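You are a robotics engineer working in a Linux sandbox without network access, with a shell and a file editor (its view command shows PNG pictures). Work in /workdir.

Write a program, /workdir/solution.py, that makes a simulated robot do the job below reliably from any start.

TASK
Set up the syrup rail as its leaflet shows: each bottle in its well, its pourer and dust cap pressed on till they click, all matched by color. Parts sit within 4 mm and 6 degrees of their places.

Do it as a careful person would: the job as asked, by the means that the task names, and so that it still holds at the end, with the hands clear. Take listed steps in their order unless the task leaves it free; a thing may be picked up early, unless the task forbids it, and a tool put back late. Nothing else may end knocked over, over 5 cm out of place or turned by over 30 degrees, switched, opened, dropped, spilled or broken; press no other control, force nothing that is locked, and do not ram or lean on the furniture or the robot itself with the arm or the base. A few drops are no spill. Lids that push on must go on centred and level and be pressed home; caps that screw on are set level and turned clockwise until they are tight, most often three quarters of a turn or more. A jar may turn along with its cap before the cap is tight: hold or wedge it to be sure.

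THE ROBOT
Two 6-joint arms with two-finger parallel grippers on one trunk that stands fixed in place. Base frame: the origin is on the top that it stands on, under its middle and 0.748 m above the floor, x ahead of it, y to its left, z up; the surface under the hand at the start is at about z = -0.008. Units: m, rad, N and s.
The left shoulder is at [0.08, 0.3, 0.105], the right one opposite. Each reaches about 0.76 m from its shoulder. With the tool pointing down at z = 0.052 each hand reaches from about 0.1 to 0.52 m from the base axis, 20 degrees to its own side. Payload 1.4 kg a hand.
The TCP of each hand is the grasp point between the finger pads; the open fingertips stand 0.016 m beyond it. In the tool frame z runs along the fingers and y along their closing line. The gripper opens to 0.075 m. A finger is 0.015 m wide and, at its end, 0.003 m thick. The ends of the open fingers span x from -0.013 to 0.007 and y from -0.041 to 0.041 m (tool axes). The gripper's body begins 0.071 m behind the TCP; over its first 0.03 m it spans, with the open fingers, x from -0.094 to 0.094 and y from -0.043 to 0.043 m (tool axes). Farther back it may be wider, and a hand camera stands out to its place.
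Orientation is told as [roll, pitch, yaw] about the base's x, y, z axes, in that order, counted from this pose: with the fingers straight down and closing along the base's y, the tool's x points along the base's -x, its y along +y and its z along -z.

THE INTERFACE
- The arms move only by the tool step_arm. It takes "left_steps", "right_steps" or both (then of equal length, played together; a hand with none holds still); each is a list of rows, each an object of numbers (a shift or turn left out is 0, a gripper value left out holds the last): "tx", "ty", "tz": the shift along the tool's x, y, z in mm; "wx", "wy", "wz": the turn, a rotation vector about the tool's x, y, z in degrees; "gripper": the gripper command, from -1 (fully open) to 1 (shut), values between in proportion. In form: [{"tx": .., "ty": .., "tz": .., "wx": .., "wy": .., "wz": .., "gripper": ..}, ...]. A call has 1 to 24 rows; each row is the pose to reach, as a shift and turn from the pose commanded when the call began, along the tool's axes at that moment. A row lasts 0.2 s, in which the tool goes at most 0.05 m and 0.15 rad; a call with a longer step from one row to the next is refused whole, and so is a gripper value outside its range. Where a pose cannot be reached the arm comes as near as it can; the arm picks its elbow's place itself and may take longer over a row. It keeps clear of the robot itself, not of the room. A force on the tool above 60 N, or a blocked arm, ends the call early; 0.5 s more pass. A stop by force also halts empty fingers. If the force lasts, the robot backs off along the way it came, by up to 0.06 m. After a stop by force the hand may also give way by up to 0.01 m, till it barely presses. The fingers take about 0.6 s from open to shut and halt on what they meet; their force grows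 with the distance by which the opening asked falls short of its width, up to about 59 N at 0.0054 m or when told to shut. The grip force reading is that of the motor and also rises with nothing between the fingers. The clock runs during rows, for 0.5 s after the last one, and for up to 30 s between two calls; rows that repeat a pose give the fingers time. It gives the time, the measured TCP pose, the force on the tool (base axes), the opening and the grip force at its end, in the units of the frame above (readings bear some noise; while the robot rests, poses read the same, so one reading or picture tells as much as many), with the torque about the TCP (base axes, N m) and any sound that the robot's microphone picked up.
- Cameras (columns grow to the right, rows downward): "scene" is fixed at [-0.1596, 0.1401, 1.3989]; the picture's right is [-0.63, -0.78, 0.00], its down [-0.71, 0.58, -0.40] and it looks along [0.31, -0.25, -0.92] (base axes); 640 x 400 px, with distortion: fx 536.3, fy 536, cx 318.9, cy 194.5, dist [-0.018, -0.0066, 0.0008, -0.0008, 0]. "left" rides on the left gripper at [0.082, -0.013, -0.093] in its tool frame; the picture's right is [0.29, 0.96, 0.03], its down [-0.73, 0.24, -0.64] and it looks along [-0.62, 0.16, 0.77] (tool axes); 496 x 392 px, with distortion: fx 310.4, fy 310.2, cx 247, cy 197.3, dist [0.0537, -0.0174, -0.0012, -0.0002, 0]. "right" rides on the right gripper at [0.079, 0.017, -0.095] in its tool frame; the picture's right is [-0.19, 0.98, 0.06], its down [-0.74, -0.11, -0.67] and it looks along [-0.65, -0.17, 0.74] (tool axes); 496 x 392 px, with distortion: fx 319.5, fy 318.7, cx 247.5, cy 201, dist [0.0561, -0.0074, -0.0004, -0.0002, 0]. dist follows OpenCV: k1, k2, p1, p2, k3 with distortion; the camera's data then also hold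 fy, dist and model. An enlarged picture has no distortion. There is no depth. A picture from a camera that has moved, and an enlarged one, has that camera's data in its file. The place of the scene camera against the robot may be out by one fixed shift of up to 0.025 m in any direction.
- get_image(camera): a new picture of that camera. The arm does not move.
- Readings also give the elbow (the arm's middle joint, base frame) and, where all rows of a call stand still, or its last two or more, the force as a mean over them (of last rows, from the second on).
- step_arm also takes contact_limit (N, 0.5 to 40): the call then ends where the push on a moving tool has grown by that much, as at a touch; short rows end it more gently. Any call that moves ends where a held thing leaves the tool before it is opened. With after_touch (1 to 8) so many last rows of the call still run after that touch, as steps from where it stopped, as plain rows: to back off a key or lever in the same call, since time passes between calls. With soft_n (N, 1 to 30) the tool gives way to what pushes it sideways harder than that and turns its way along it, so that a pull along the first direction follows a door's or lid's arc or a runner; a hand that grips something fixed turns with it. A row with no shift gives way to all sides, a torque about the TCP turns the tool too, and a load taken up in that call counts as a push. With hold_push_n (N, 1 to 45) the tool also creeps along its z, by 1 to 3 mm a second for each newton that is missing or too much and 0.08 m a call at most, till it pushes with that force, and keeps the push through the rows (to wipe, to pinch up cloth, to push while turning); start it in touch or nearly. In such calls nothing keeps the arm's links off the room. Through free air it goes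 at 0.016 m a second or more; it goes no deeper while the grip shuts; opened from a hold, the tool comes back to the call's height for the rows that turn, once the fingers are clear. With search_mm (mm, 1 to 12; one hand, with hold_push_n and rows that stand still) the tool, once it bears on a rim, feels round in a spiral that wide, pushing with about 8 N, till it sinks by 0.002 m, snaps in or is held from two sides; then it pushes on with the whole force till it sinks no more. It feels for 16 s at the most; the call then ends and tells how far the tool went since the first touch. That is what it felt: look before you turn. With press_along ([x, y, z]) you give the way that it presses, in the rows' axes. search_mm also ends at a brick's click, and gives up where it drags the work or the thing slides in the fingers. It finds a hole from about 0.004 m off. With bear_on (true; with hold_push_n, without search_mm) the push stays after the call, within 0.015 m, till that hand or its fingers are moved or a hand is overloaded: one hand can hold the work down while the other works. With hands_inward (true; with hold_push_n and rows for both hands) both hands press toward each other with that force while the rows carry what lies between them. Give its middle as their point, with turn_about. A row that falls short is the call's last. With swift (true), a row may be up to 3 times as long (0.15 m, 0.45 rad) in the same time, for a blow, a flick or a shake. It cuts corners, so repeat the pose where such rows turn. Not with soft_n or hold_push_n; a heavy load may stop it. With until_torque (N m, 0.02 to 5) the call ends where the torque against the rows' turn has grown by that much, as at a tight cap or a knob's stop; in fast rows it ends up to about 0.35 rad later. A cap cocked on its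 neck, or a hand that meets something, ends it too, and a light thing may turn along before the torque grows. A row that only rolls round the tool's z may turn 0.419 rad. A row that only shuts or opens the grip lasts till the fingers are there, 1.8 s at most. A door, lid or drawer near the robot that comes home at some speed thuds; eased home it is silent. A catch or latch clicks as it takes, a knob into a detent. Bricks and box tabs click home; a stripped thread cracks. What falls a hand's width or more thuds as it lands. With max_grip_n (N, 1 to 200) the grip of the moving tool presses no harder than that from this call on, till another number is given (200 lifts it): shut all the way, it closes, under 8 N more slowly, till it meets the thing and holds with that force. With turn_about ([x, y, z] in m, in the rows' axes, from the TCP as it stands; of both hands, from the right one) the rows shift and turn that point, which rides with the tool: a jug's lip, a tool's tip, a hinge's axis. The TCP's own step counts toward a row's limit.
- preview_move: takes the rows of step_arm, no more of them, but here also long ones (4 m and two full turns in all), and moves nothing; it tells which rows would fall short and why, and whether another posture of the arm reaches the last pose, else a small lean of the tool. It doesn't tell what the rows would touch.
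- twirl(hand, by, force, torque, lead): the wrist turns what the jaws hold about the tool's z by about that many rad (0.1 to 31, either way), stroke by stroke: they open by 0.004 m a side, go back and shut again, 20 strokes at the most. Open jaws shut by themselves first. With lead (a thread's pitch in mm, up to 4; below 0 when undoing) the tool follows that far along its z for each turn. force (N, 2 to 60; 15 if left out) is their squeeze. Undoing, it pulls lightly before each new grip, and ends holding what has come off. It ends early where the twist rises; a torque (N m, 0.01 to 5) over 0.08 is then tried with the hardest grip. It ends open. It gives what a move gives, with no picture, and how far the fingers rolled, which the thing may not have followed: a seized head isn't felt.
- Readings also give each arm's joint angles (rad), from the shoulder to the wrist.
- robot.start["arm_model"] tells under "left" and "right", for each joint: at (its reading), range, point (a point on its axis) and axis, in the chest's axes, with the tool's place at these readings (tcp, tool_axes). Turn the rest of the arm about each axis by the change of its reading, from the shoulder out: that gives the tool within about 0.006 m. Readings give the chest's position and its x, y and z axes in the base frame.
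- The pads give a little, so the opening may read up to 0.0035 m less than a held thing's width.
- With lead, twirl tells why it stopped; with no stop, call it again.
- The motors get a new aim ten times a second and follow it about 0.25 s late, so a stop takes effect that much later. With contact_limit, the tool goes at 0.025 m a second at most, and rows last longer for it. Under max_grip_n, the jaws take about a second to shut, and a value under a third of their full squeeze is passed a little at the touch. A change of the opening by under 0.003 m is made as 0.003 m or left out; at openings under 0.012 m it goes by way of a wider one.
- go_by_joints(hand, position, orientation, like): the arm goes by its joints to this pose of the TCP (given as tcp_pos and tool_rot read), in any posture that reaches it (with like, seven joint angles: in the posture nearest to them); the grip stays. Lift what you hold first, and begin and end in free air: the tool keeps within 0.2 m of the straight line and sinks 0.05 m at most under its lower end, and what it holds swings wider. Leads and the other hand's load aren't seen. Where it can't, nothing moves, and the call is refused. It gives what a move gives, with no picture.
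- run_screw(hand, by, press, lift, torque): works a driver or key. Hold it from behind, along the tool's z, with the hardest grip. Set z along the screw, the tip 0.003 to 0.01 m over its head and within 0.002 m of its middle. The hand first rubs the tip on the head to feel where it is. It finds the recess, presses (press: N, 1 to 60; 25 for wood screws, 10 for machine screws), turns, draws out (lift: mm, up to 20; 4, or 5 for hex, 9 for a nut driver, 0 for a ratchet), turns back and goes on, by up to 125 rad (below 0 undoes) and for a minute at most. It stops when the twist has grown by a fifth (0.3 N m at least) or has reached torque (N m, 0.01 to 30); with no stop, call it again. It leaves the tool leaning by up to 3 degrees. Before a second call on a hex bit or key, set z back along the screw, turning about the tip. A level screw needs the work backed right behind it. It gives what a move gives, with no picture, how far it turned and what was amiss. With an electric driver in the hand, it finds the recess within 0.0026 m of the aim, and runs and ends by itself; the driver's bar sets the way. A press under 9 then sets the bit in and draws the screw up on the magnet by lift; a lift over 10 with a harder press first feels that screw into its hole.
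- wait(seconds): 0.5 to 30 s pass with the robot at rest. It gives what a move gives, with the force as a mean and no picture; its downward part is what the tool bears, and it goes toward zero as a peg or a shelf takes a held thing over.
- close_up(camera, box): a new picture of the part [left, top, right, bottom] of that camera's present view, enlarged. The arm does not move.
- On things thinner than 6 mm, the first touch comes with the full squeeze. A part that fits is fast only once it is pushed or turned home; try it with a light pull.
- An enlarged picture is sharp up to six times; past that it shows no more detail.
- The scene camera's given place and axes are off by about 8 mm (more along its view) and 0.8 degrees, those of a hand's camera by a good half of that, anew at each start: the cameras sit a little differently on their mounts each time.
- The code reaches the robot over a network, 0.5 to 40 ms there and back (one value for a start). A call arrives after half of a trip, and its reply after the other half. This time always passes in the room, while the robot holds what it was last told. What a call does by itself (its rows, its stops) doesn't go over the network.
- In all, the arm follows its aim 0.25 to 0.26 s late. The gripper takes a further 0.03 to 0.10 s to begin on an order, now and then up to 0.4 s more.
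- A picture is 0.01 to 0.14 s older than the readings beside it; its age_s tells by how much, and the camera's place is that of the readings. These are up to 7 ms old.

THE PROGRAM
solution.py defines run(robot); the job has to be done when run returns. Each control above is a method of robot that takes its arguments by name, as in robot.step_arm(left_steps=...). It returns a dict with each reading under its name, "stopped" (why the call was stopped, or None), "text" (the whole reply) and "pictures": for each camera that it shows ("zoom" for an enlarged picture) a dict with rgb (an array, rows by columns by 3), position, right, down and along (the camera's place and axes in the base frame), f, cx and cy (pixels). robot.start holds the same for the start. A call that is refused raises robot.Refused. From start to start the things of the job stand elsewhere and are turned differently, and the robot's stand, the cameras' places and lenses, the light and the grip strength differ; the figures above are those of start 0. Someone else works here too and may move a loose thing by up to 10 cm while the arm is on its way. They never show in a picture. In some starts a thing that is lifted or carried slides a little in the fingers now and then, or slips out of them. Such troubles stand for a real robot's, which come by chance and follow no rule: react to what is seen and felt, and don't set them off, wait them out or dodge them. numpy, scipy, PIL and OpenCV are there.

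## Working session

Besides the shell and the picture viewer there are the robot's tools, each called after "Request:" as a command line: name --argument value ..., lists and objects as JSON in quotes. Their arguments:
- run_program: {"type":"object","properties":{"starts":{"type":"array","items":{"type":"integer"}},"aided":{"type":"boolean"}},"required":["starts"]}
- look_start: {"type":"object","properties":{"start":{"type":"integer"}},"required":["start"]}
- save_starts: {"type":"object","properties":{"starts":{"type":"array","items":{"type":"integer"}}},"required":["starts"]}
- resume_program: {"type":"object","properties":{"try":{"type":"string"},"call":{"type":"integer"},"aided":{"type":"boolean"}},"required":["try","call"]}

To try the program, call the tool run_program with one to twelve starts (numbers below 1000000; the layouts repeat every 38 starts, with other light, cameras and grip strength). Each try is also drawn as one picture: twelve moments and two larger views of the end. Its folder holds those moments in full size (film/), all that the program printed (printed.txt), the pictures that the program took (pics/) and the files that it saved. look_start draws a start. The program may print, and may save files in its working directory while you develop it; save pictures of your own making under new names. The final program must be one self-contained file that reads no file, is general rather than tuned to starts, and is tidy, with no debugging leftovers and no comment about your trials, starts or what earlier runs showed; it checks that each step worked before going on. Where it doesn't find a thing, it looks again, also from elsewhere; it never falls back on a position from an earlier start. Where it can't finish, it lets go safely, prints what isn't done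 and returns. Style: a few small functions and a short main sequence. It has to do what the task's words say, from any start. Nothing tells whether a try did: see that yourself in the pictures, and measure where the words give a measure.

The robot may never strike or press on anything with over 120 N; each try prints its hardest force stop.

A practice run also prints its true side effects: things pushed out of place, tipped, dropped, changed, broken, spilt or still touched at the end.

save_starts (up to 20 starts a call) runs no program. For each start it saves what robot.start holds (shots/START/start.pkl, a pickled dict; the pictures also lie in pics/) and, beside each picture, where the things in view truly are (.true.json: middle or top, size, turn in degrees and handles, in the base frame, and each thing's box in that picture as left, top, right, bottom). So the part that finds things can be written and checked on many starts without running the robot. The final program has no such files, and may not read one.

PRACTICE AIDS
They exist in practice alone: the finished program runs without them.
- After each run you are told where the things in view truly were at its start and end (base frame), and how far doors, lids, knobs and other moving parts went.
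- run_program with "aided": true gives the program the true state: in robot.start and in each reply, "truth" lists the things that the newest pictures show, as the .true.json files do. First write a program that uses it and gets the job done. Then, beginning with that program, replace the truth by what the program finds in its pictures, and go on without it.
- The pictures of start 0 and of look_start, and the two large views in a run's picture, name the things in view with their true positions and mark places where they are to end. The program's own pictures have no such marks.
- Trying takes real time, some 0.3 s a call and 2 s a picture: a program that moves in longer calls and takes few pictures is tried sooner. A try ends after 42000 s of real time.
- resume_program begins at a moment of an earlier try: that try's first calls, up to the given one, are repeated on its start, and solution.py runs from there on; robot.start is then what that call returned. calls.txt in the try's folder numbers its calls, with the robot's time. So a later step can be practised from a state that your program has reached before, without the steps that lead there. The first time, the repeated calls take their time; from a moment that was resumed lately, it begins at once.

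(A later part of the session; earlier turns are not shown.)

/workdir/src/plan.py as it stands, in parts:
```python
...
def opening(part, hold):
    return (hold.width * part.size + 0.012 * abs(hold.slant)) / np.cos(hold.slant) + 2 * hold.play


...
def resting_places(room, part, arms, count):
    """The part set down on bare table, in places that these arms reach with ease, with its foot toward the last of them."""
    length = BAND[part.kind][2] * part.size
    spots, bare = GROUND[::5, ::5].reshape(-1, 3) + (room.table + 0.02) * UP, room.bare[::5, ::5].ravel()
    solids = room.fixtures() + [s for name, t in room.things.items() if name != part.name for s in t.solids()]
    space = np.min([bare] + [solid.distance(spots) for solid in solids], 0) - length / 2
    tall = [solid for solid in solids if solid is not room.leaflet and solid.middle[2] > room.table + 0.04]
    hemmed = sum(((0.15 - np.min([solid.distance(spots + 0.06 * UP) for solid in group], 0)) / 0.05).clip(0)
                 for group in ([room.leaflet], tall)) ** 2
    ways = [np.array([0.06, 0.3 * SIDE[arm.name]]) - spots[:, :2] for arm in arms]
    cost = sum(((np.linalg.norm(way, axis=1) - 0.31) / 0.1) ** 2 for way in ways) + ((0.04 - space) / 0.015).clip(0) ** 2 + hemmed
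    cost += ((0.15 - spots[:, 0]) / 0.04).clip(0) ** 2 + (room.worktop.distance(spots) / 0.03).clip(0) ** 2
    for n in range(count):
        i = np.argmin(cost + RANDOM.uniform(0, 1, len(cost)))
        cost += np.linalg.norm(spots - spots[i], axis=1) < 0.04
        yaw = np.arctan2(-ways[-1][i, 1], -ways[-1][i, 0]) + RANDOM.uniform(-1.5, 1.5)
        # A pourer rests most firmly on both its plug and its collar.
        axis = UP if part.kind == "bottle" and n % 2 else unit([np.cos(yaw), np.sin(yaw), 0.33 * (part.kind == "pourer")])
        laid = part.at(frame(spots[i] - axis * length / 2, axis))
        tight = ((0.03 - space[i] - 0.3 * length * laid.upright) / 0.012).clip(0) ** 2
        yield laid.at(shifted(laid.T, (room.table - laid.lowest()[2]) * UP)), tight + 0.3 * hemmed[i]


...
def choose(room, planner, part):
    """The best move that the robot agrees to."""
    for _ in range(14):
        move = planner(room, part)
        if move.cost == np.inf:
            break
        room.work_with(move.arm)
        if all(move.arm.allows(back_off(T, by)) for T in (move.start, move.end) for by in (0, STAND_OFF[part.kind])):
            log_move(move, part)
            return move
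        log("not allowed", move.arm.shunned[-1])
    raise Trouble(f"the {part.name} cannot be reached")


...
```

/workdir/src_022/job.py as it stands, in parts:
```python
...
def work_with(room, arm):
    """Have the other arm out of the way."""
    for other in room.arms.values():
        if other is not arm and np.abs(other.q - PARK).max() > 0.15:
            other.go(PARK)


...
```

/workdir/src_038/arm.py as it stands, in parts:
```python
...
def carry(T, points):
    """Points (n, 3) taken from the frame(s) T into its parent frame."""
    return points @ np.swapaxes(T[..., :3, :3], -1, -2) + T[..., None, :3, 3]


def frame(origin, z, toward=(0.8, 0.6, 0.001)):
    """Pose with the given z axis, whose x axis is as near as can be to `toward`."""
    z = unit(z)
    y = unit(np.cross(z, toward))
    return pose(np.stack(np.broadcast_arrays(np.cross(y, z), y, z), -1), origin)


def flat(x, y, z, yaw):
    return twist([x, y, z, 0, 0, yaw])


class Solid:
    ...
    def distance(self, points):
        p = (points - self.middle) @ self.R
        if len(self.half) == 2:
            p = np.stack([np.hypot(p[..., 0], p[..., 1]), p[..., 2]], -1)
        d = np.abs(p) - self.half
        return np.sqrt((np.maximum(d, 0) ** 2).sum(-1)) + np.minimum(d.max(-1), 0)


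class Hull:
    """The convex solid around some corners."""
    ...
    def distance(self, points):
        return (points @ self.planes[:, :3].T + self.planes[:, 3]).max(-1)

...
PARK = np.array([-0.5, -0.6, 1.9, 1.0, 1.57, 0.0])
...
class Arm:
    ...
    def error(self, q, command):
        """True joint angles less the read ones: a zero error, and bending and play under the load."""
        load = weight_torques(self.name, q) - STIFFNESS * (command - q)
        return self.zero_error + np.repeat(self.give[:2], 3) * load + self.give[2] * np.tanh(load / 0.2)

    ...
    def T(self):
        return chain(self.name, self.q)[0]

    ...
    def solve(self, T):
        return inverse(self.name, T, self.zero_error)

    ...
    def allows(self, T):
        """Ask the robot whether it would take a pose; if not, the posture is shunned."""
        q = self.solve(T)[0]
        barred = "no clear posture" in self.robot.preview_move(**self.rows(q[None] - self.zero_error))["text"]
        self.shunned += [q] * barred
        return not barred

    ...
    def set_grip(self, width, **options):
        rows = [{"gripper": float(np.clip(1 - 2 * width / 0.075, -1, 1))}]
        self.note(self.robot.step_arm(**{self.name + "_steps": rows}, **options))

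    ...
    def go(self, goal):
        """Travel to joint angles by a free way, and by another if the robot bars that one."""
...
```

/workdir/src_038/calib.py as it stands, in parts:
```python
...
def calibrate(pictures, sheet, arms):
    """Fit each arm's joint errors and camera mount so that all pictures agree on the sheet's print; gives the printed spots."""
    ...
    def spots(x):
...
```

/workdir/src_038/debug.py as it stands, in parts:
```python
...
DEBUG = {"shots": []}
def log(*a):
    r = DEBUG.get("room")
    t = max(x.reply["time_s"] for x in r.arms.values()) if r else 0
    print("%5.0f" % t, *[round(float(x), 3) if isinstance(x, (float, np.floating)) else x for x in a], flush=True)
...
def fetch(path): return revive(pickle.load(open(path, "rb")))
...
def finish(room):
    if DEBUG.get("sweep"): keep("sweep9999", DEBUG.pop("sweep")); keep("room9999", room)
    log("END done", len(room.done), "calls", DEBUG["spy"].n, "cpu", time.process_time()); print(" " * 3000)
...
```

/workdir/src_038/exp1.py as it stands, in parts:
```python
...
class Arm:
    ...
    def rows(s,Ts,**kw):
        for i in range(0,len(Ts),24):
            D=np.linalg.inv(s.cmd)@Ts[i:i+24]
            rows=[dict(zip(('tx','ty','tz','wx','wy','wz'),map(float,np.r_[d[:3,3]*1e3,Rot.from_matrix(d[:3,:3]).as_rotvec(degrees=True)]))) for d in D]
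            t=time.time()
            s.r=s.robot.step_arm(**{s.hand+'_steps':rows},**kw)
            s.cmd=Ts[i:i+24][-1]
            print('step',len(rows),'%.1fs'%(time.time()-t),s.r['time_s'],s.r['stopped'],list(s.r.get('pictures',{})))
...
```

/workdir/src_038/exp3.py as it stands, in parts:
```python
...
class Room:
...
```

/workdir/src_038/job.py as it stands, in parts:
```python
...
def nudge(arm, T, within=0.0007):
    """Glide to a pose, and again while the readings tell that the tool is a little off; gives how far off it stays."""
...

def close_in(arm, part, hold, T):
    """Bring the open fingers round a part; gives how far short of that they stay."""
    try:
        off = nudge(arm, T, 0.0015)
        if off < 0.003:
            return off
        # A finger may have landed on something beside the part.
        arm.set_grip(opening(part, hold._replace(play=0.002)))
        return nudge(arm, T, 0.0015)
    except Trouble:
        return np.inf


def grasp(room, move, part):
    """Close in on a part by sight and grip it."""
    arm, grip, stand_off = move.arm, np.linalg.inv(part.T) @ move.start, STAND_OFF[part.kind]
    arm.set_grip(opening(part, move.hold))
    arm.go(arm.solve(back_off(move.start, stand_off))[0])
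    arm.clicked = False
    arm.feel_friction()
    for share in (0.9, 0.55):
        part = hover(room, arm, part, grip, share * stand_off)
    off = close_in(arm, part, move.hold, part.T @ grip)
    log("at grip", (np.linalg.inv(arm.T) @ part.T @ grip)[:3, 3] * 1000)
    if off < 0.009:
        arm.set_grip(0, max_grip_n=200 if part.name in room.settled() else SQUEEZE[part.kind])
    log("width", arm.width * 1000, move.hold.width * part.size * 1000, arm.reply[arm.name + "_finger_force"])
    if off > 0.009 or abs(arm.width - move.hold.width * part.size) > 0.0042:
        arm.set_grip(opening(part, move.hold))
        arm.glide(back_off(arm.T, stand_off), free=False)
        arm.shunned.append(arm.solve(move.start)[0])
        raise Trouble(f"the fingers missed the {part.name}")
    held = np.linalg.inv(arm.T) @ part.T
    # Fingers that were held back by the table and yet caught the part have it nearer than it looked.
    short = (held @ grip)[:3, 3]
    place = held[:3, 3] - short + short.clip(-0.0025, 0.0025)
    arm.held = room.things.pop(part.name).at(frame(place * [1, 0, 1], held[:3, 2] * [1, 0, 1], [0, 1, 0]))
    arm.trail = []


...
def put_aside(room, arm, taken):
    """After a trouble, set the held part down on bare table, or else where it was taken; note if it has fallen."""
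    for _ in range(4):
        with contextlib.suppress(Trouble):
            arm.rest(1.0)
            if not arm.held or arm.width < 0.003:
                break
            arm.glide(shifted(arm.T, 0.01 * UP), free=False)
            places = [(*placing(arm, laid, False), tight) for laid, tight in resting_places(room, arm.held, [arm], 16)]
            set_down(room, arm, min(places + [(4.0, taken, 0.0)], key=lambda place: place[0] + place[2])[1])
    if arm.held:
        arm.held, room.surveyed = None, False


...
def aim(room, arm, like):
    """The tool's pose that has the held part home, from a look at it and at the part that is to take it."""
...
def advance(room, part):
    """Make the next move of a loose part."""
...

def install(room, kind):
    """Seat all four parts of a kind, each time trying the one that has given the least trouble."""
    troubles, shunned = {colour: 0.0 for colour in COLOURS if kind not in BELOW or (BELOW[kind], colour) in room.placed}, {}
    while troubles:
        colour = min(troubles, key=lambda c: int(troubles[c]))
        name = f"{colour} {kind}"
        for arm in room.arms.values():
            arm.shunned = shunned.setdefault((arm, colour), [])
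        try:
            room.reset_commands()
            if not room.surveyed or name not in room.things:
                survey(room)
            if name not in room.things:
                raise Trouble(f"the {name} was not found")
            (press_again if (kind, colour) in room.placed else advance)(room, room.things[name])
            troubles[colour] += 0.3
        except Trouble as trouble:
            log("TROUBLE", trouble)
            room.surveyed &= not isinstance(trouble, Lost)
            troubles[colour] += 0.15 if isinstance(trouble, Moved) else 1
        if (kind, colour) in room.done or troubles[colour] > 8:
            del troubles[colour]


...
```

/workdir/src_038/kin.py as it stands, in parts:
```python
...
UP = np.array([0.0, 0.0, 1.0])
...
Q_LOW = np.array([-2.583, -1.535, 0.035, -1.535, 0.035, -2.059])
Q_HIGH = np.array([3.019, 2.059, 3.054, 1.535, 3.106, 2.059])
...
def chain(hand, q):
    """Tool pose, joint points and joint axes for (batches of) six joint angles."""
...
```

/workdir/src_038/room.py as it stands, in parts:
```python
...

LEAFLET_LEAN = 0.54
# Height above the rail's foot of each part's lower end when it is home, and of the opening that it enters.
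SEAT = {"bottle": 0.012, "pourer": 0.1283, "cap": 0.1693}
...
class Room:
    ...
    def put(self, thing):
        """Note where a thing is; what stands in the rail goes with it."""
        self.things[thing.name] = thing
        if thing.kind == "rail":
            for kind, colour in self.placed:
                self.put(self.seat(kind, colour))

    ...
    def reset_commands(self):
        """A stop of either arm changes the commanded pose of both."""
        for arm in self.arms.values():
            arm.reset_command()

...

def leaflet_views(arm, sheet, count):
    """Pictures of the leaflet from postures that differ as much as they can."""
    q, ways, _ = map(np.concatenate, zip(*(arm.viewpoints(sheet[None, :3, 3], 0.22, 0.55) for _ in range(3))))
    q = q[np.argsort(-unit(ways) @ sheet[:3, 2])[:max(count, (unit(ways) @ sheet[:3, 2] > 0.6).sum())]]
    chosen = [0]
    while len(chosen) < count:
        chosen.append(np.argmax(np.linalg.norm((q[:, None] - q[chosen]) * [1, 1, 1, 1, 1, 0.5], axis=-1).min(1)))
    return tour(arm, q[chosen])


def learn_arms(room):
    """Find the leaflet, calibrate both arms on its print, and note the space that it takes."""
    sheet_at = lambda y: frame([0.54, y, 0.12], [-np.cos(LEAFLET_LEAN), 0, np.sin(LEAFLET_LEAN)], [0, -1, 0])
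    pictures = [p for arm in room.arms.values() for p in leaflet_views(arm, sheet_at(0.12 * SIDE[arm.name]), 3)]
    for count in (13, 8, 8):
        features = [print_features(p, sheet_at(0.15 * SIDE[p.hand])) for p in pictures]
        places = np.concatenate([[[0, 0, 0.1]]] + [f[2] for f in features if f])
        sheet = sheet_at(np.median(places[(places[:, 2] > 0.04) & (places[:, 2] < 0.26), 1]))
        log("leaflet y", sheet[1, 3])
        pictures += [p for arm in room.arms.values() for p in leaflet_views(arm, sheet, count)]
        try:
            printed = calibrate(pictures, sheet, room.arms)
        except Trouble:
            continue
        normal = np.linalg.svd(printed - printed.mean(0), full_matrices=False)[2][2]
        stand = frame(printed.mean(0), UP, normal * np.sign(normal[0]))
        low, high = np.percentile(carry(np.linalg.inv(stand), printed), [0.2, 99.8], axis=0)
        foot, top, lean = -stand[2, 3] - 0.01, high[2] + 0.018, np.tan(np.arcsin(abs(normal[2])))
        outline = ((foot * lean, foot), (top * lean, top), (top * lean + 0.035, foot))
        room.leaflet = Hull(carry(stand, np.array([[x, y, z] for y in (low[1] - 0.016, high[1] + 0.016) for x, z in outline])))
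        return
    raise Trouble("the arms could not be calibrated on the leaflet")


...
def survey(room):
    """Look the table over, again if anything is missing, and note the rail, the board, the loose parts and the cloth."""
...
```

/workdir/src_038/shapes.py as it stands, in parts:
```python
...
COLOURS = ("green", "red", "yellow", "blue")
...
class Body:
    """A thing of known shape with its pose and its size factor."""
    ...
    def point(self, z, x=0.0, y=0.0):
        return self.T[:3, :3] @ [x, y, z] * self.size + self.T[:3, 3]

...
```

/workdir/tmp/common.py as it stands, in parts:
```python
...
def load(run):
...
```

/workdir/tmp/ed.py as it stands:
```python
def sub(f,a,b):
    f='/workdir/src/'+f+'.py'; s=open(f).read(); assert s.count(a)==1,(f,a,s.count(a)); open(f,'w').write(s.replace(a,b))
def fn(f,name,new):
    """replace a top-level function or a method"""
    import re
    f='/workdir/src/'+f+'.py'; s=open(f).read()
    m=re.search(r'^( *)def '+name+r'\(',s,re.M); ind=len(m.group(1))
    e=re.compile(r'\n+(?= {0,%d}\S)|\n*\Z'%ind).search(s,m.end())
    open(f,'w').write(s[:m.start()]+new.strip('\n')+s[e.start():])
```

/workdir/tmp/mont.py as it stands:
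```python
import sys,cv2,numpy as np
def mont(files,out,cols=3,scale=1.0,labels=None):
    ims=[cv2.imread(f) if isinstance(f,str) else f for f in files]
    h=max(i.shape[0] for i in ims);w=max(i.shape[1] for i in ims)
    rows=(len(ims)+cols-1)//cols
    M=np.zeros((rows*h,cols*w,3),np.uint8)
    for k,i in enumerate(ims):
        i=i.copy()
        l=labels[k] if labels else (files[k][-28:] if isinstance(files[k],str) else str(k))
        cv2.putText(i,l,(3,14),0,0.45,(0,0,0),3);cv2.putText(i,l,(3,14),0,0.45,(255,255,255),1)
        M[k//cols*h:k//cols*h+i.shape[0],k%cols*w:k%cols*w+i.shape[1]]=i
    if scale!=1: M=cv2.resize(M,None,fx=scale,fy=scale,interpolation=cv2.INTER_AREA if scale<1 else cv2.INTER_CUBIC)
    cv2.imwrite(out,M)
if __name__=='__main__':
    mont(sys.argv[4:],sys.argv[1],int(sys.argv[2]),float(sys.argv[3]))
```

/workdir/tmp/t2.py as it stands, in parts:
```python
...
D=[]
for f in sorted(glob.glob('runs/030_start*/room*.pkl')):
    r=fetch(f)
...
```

View /workdir/runs/038_start1937/film.png

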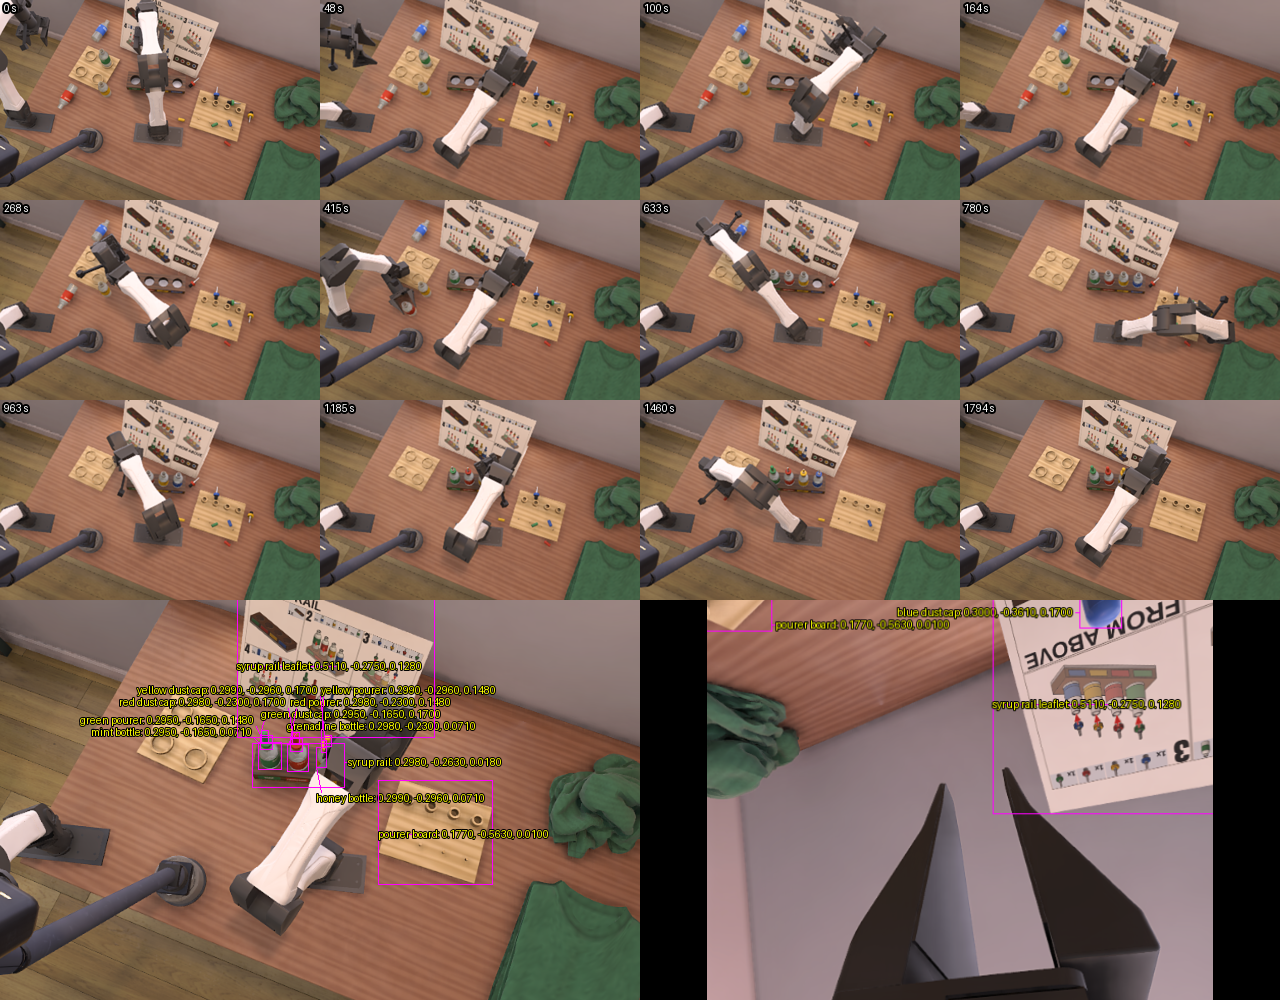

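```bash
cd /workdir && python - <<'EOF'
import cv2,glob,numpy as np,re,json
fs=sorted(glob.glob('runs/038_start1937/film/*.png'))
a=cv2.imread(fs[3],0); t=a[4:40,360:425]
for f in fs:
    b=cv2.imread(f,0); r=cv2.matchTemplate(cv2.resize(b[:60,340:450],None,fx=4,fy=4),cv2.resize(t,None,fx=4,fy=4),cv2.TM_CCOEFF_NORMED); m=cv2.minMaxLoc(r); print(f[-12:],round(m[1],2),np.array(m[3])/4, end=' | ')
print()
L=set()
for f in glob.glob('shots/*/pics/*.true.json'):
    d=json.load(open(f)); d=d if isinstance(d,list) else d.get('things',d)
    for t in d:
        if 'leaflet' in t['name']:
            c=t['centre']; y=np.radians(t['yaw']); L.add((round(c[0]-0.19*abs(np.cos(y)),3), round(c[1],2), t['yaw'], f.split('/')[1]))
print(sorted(L)[:8], len(L))
EOF
python - <<'EOF'
exec(open('/workdir/tmp/common.py').read())
for q in (PARK, PARK-[0.7,0,0,0,0,0]): print(chain('right',q)[0][:3,3])
EOF
```

```text
lm/00_0s.png 0.99 [20.25  4.  ] | m/01_48s.png 1.0 [20.  4.] | /02_100s.png 0.86 [8.25 0.  ] | /03_164s.png 1.0 [20.  4.] | /04_268s.png 1.0 [20.  4.] | /05_415s.png 1.0 [20.  4.] | /06_633s.png 1.0 [20.  4.] | /07_780s.png 1.0 [20.  4.] | /08_963s.png 1.0 [20.  4.] | 09_1185s.png 1.0 [15.5  1. ] | 10_1460s.png 1.0 [15.5  1. ] | 11_1794s.png 0.99 [15.75  1.  ] | 
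[(np.float64(0.443), -0.28, -109.0, '37'), (np.float64(0.462), -0.2, -105.0, '0'), (np.float64(0.495), 0.17, -75.0, '19'), (np.float64(0.51), -0.3, -103.0, '9'), (np.float64(0.519), 0.04, -86.0, '28'), (np.float64(0.532), -0.12, -90.0, '36'), (np.float64(0.532), 0.12, -82.0, '15'), (np.float64(0.535), -0.16, -97.0, '12')] 24
[ 0.27 -0.42  0.25]
[ 0.15 -0.52  0.25]
```

```bash
cd /workdir && cat > tmp/lf.py <<'EOF'
exec(open('/workdir/tmp/common.py').read())
from scipy.spatial import HalfspaceIntersection
for d in sorted(glob.glob('/workdir/runs/0[23]*')+glob.glob('/workdir/runs/04*')):
    if int(d.split('/')[-1][:3])<28: continue
    rs=sorted(glob.glob(d+'/room*.pkl')); ss=sorted(glob.glob(d+'/s0*_*.pkl'))
    if not rs or not ss: continue
    room=fetch(rs[0]); tr=pickle.load(open(ss[0],'rb'))['truth']; t=[v for v in tr.values() if 'leaflet' in v['name']]
    if not t: continue
    t=t[0]; err=room.things['rail'].point(0.0225)-tr['rail']['centre']
    if np.linalg.norm(err)>0.03: err=0*err
    V=HalfspaceIntersection(room.leaflet.planes,room.leaflet.middle).intersections-err
    L=carry(np.linalg.inv(flat(*t['centre'],np.radians(t['yaw']))),V)*1000
    h=np.array(t['size'])*500
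    print(d[-9:].replace('start',''),h.round(),(-h-L.min(0)).round(),(L.max(0)-h).round())
EOF
python tmp/lf.py | paste - - | cut -c1-170
```

```text
28_0 [196.  90. 124.] [ 9.  3. -1.] [-15.   7.  12.]	8_10 [206.  94. 130.] [8. 8. 6.] [-2.  7. 11.]
8_12 [197.  90. 124.] [11.  8. 10.] [-4.  6.  8.]	8_14 [199.  92. 126.] [ 6.  3. -3.] [ 7. 10. 10.]
8_15 [208.  95. 131.] [5. 7. 2.] [ 6.  2. 10.]	28_3 [204.  94. 129.] [14.  8.  5.] [-5. 12. 13.]
28_5 [204.  94. 129.] [12.  4.  3.] [-2.  7. 13.]	28_6 [196.  90. 124.] [ 7.  5. -1.] [12.  8. 12.]
28_9 [208.  96. 131.] [12.  5.  6.] [-14.   8.   9.]	30_1 [209.  96. 132.] [16.  8.  4.] [-6.  6. 11.]
0_16 [208.  96. 132.] [22. 11.  1.] [-28.  11.  11.]	0_17 [204.  94. 129.] [12.  6.  2.] [-22.   6.  13.]
0_21 [200.  92. 126.] [7. 3. 5.] [5. 7. 8.]	0_22 [205.  94. 130.] [ 6. 15.  5.] [ 8. 10. 14.]
0_23 [195.  90. 123.] [-3.  6.  1.] [16. 14. 10.]	0_24 [204.  94. 128.] [11.  7. -0.] [ 3.  8. 12.]
0_25 [204.  94. 130.] [13. 10. -1.] [ 2.  8. 12.]	0_27 [203.  93. 128.] [10.  7.  0.] [ 2. 10.  8.]
30_8 [196.  90. 124.] [18.  9.  2.] [-21.  12.   9.]	1_25 [204.  94. 130.] [17. 10. -1.] [ 1.  9. 12.]
1_27 [203.  93. 128.] [13.  5. -1.] [ 1. 10.  9.]	1_28 [206.  94. 130.] [19. 14.  4.] [-1.  6. 11.]
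1_29 [198.  90. 125.] [ 9.  6. -3.] [ 5.  8. 14.]	1_31 [199.  91. 126.] [ 1. 16.  7.] [17. 15. 10.]
1_33 [194.  89. 123.] [19.  7.  5.] [-0. 18.  8.]	1_34 [204.  94. 128.] [9. 3. 2.] [-19.  16.   4.]
1_35 [204.  94. 129.] [ 7. 11.  5.] [5. 6. 8.]	1_36 [208.  96. 132.] [6. 4. 1.] [ 4.  6. 10.]
1_37 [208.  96. 132.] [14.  8.  4.] [-48.   5.  11.]	2_36 [208.  96. 132.] [6. 6. 2.] [ 4.  4. 10.]
3_38 [196.  90. 124.] [12.  2.  0.] [-48.   8.  11.]	3_40 [207.  95. 130.] [25. 19.  7.] [-5. 11. 14.]
3_41 [204.  94. 129.] [12. 10.  6.] [-6.  7.  9.]	3_42 [209.  96. 132.] [24. 12.  9.] [-11.   7.  11.]
3_45 [204.  94. 129.] [ 5.  8. 10.] [ 8. 14.  9.]	3_49 [204.  94. 129.] [14.  7.  9.] [-5.  8.  7.]
3_51 [202.  93. 128.] [11. 10.  5.] [ 3. 11. 10.]	3_57 [198.  91. 126.] [-32.  13.  -1.] [17. 11. 14.]
3_58 [210.  96. 132.] [13.  1.  2.] [-4. 10.  4.]	3_68 [201.  92. 127.] [16.  6. -5.] [ 0.  8. 11.]
_106 [201.  92. 127.] [16.  3. -2.] [-4. 11.  9.]	4_74 [208.  96. 132.] [ 2.  6. -2.] [ 5.  4. 13.]
4_77 [209.  96. 132.] [16.  5. -0.] [-44.   8.  15.]	4_81 [204.  94. 129.] [13.  6.  3.] [ 0.  7. 14.]
4_82 [196.  90. 124.] [7. 3. 7.] [2. 9. 5.]	4_84 [196.  90. 124.] [16.  8.  2.] [-8. 14. 10.]
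4_85 [208.  96. 131.] [12.  5.  4.] [-3.  8. 10.]	4_86 [206.  94. 130.] [12.  8.  7.] [-0.  7. 10.]
4_88 [197.  90. 124.] [11.  8.  5.] [-4.  6. 13.]	4_90 [199.  92. 126.] [ 7.  2. -3.] [ 7. 11.  9.]
1157 [204.  94. 129.] [12.  5.  6.] [-8.  7. 10.]	1163 [195.  90. 123.] [ 4.  8. -0.] [22. 13. 11.]
1164 [204.  94. 128.] [14.  8. -1.] [ 5.  7. 13.]	1165 [204.  94. 130.] [12.  7. -1.] [ 3. 13. 10.]
1169 [198.  90. 125.] [7. 6. 2.] [ 8. 10. 10.]	1171 [199.  91. 126.] [-2. 15.  8.] [35. 17.  9.]
1174 [204.  94. 128.] [ 9.  5. -3.] [ 3. 15.  9.]	1175 [204.  94. 129.] [ 6. -2.  1.] [-16.  16.  12.]
```

```bash
cd /workdir && cat > tmp/e39.py <<'EOF'
import sys; sys.path.insert(0,'tmp')
from ed import *
sub('room','''        try:
            printed = calibrate(pictures, sheet, room.arms)
        except Trouble:
            continue
        normal = np.linalg.svd(printed - printed.mean(0), full_matrices=False)[2][2]
        stand = frame(printed.mean(0), UP, normal * np.sign(normal[0]))
        low, high = np.percentile(carry(np.linalg.inv(stand), printed), [0.2, 99.8], axis=0)
        foot, top, lean = -stand[2, 3] - 0.01, high[2] + 0.018, np.tan(np.arcsin(abs(normal[2])))
        outline = ((foot * lean, foot), (top * lean, top), (top * lean + 0.035, foot))
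        room.leaflet = Hull(carry(stand, np.array([[x, y, z] for y in (low[1] - 0.016, high[1] + 0.016) for x, z in outline])))
        return
''','''        with contextlib.suppress(Trouble):
            room.leaflet = leaflet_block(calibrate(pictures, sheet, room.arms))
            return
''')
sub('room','''def learn_arms(room):''','''def leaflet_block(printed):
    """The space that the leaflet takes, from spots of its print; its outer end, which is seen least, also by its proportions."""
    normal = np.linalg.svd(printed - printed.mean(0), full_matrices=False)[2][2]
    stand = frame(printed.mean(0), UP, normal * np.sign(normal[0]))
    low, high = np.percentile(carry(np.linalg.inv(stand), printed), [0.2, 99.8], axis=0)
    foot, top, lean = -stand[2, 3] - 0.01, high[2] + 0.018, np.tan(np.arcsin(abs(normal[2])))
    ends = np.array([low[1] - 0.016, high[1] + 0.016])
    ends[int(stand[1, 3] > 0)] += np.sign(stand[1, 3]) * max(LEAFLET_ASPECT * (top - foot) - np.ptp(ends), 0)
    outline = ((foot * lean, foot), (top * lean, top), (top * lean + 0.035, foot))
    return Hull(carry(stand, np.array([[x, y, z] for y in ends for x, z in outline])))


def learn_arms(room):''')
sub('room','LEAFLET_LEAN = 0.54\n','LEAFLET_LEAN, LEAFLET_ASPECT = 0.54, 1.54\n')
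sub('room','''def leaflet_views(''','''def stand_clear(room):
    """Swing both hands out to the sides."""
    room.work_with(None)
    for arm in room.arms.values():
        arm.go(PARK - [0.7, 0, 0, 0, 0, 0])


def leaflet_views(''')
sub('job','''            install(room, kind)
        room.work_with(None)''','''            install(room, kind)
        stand_clear(room)''')
sub('plan','''    """The best move that the robot agrees to."""''','''    """The best move that the robot agrees to, with the fingers opened for it."""''')
sub('plan','''        room.work_with(move.arm)
''','''        room.work_with(move.arm)
        move.arm.set_grip(opening(part, move.hold))
''')
sub('job','''    arm.set_grip(opening(part, move.hold))
    arm.go(arm.solve(back_off''','''    arm.go(arm.solve(back_off''')
sub('plan','''(room.worktop.distance(spots) / 0.03).clip(0) ** 2
''','''(room.worktop.distance(spots) / 0.03).clip(0) ** 2
    # The hands have little room to work near the robot's post.
    cost += ((0.22 - np.linalg.norm(spots[:, :2], axis=1)) / 0.035).clip(0) ** 2
''')
fn('job','close_in','''def close_in(arm, part, hold, T):
    """Bring the open fingers round a part; tells whether they got near enough to close on it."""
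    try:
        if nudge(arm, T, 0.0015) < 0.003:
            return True
        # A finger may have landed on something beside the part.
        arm.set_grip(opening(part, hold._replace(play=0.002)))
        return nudge(arm, T, 0.0015) < 0.009
    except Trouble:
        return np.linalg.norm(arm.T[:3, 3] - T[:3, 3]) < 0.4 * hold.depth
''')
sub('job','    off = close_in(','    near = close_in(')
sub('job','    if off < 0.009:\n        arm.set_grip(0,','    if near:\n        arm.set_grip(0,')
sub('job','    if off > 0.009 or abs(arm.width','    if not near or abs(arm.width')
sub('arm','''        barred = "no clear posture" in self.robot.preview_move(**self.rows(q[None] - self.zero_error))["text"]''',
'''        aim = q - self.error(q, q) + self.drag.mean(0)
        barred = "no clear posture" in self.robot.preview_move(**self.rows(aim.clip(Q_LOW + 0.005, Q_HIGH - 0.005)[None]))["text"]''')
EOF
python tmp/e39.py && grep -n "def close_in" -B3 -A32 src/job.py | head -60; cat > src/exp16.py <<'EOF'

def run(robot):
    saved = pickle.load(open("/workdir/shots/64/start.pkl", "rb"))
    class R:
        start = {**saved, **{k: v for k, v in robot.wait(seconds=0.5).items() if k != "pictures"}}
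        def __getattr__(s, k): return getattr(robot, k)
    room = DEBUG["room"] = Room(R())
    done = {("bottle", c) for c in COLOURS} | {("pourer", "green"), ("pourer", "red")}
    room.done, room.entered, room.order = set(done), set(done), list(COLOURS)
    room.put(Body("rail", None, flat(0.296, 0.14, -0.002, np.radians(-118)), 0.936))
    room.work_with(None)
    learn_arms(room)
    survey(room)
    globals()["COLOURS_"] = COLOURS
    for _ in range(8):
        try:
            room.reset_commands()
            if not room.surveyed: survey(room)
            advance(room, room.things["yellow pourer"])
        except Trouble as t:
            log("TROUBLE", t); room.surveyed &= not isinstance(t, Lost)
        if ("pourer", "yellow") in room.placed: break
    stand_clear(room)
    finish(room)
EOF
./build.sh src/exp16.py
```

```text
137-    arm.glide(back_off(arm.T, STAND_OFF[part.kind]), 0.04, free=False)
138-
139-
140:def close_in(arm, part, hold, T):
141-    """Bring the open fingers round a part; tells whether they got near enough to close on it."""
142-    try:
143-        if nudge(arm, T, 0.0015) < 0.003:
144-            return True
145-        # A finger may have landed on something beside the part.
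146-        arm.set_grip(opening(part, hold._replace(play=0.002)))
147-        return nudge(arm, T, 0.0015) < 0.009
148-    except Trouble:
149-        return np.linalg.norm(arm.T[:3, 3] - T[:3, 3]) < 0.4 * hold.depth
150-
151-
152-def grasp(room, move, part):
153-    """Close in on a part by sight and grip it."""
154-    arm, grip, stand_off = move.arm, np.linalg.inv(part.T) @ move.start, STAND_OFF[part.kind]
155-    arm.go(arm.solve(back_off(move.start, stand_off))[0])
156-    arm.clicked = False
157-    arm.feel_friction()
158-    for share in (0.9, 0.55):
159-        part = hover(room, arm, part, grip, share * stand_off)
160-    near = close_in(arm, part, move.hold, part.T @ grip)
161-    log("at grip", (np.linalg.inv(arm.T) @ part.T @ grip)[:3, 3] * 1000)
162-    if near:
163-        arm.set_grip(0, max_grip_n=200 if part.name in room.settled() else SQUEEZE[part.kind])
164-    log("width", arm.width * 1000, move.hold.width * part.size * 1000, arm.reply[arm.name + "_finger_force"])
165-    if not near or abs(arm.width - move.hold.width * part.size) > 0.0042:
166-        arm.set_grip(opening(part, move.hold))
167-        arm.glide(back_off(arm.T, stand_off), free=False)
168-        arm.shunned.append(arm.solve(move.start)[0])
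169-        raise Trouble(f"the fingers missed the {part.name}")
170-    held = np.linalg.inv(arm.T) @ part.T
171-    # Fingers that were held back by the table and yet caught the part have it nearer than it looked.
172-    short = (held @ grip)[:3, 3]
```

Request:
save_starts --starts '[64]'

```text
shots/64: start.pkl, pics/000_scene.true.json, pics/000_right.true.json, pics/000_left.true.json
```

Request:
resume_program --try "038_start64" --call 753 --aided true

```text
start 64: the program ran to its end; ended at 1500 s after 331 calls; force stops 0; side effects: none; picture: runs/042_start64/film.png
truly, at the start (base frame, m): syrup rail middle [0.296, 0.14, 0.019], turned -118.0 degrees; mint bottle middle [0.492, 0.37, 0.019], turned -81.0 degrees; grenadine bottle middle [0.087, 0.48, 0.019], turned -68.0 degrees; curacao bottle middle [0.307, 0.513, 0.069], turned -143.0 degrees; green pourer middle [0.418, -0.204, 0.038], turned -45.0 degrees; green dust cap middle [0.328, -0.143, 0.021], turned 99.0 degrees; red pourer middle [0.353, 0.016, 0.014], turned -176.0 degrees; red dust cap middle [0.307, -0.264, 0.012], turned 15.0 degrees; yellow pourer middle [0.462, -0.308, 0.011], turned 44.0 degrees; yellow dust cap middle [0.223, -0.07, 0.005], turned -166.0 degrees; blue pourer middle [0.514, -0.152, 0.014], turned -110.0 degrees; blue dust cap middle [0.322, -0.198, 0.012], turned 32.0 degrees; pourer board middle [0.367, -0.185, 0.011], turned -80.0 degrees; syrup bottle board middle [0.295, 0.418, 0.006], turned -83.0 degrees; syrup rail leaflet middle [0.565, 0.133, 0.131], turned -83.0 degrees; green t-shirt middle [0.556, -0.536, 0.039], its own corners (two of the hem, then the upper outer ends) [[0.417, -0.506, 0.0], [0.555, -0.518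, -0.001], [0.478, -0.621, 0.001], [0.479, -0.465, -0.001]], the middle of its top edge [0.696, -0.531, 0.007], 13% lying open
truly, at the end (base frame, m): syrup rail middle [0.296, 0.14, 0.019], turned -118.0 degrees; mint bottle middle [0.342, 0.225, 0.072], turned -133.0 degrees; grenadine bottle middle [0.311, 0.169, 0.072], turned -62.0 degrees; honey bottle middle [0.28, 0.113, 0.072], turned 137.0 degrees; curacao bottle middle [0.25, 0.055, 0.072], turned -123.0 degrees; green pourer middle [0.342, 0.225, 0.149], turned -58.0 degrees; green dust cap middle [0.328, -0.143, 0.021], turned 100.0 degrees; red pourer middle [0.311, 0.169, 0.149], turned -157.0 degrees; red dust cap middle [0.307, -0.264, 0.012], turned -21.0 degrees; yellow pourer middle [0.28, 0.113, 0.149], turned 32.0 degrees; yellow dust cap middle [0.223, -0.07, 0.005], turned -166.0 degrees; blue pourer middle [0.514, -0.152, 0.014], turned -110.0 degrees; blue dust cap middle [0.322, -0.198, 0.012], turned 5.0 degrees; folded green t-shirt middle [0.186, -0.548, 0.026]; folded green t-shirt middle [0.184, -0.539, 0.008]; syrup bottle board middle [0.295, 0.418, 0.006], turned -83.0 degrees
```

```bash
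cd /workdir && python final.py && cp solution.py final_043.py && wc -l solution.py && head -30 solution.py
```

```text
1948 lines; longest 142
1948 solution.py
"""Sets up the syrup rail: the bottles go into their wells, then the pourers and then the dust caps are pressed on.

The arms are first calibrated on the leaflet's print, and the table is looked over with the hands' cameras. Each part is
found by fitting its shape to pictures, is set down once more if it lies badly, and is guided into its seat by sight and
touch. A pourer or cap counts as home only when its click has been heard.
"""
import contextlib
import copy
import itertools
from collections import namedtuple

import cv2
import numpy as np
from scipy.sparse.csgraph import dijkstra
from scipy.spatial import ConvexHull
from scipy.spatial.transform import Rotation as Rot


# ---------------------------------------------------------------- the arms' geometry

UP = np.array([0.0, 0.0, 1.0])
SIDE = {"left": 1.0, "right": -1.0}
DOWN_POSE = np.diag([-1.0, 1.0, -1.0])
UPPER, FORE, FORE_BEND, WRIST = 0.264, 0.25224, 0.24017, 0.074
TCP_OFFSET = np.array([0.0440, 0.0, 0.1662])
Q_LOW = np.array([-2.583, -1.535, 0.035, -1.535, 0.035, -2.059])
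Q_HIGH = np.array([3.019, 2.059, 3.054, 1.535, 3.106, 2.059])
SWING = np.array([0.5, 0.5, 0.4, 0.25, 0.18, 0.14])
RANDOM = np.random.default_rng(0)
```

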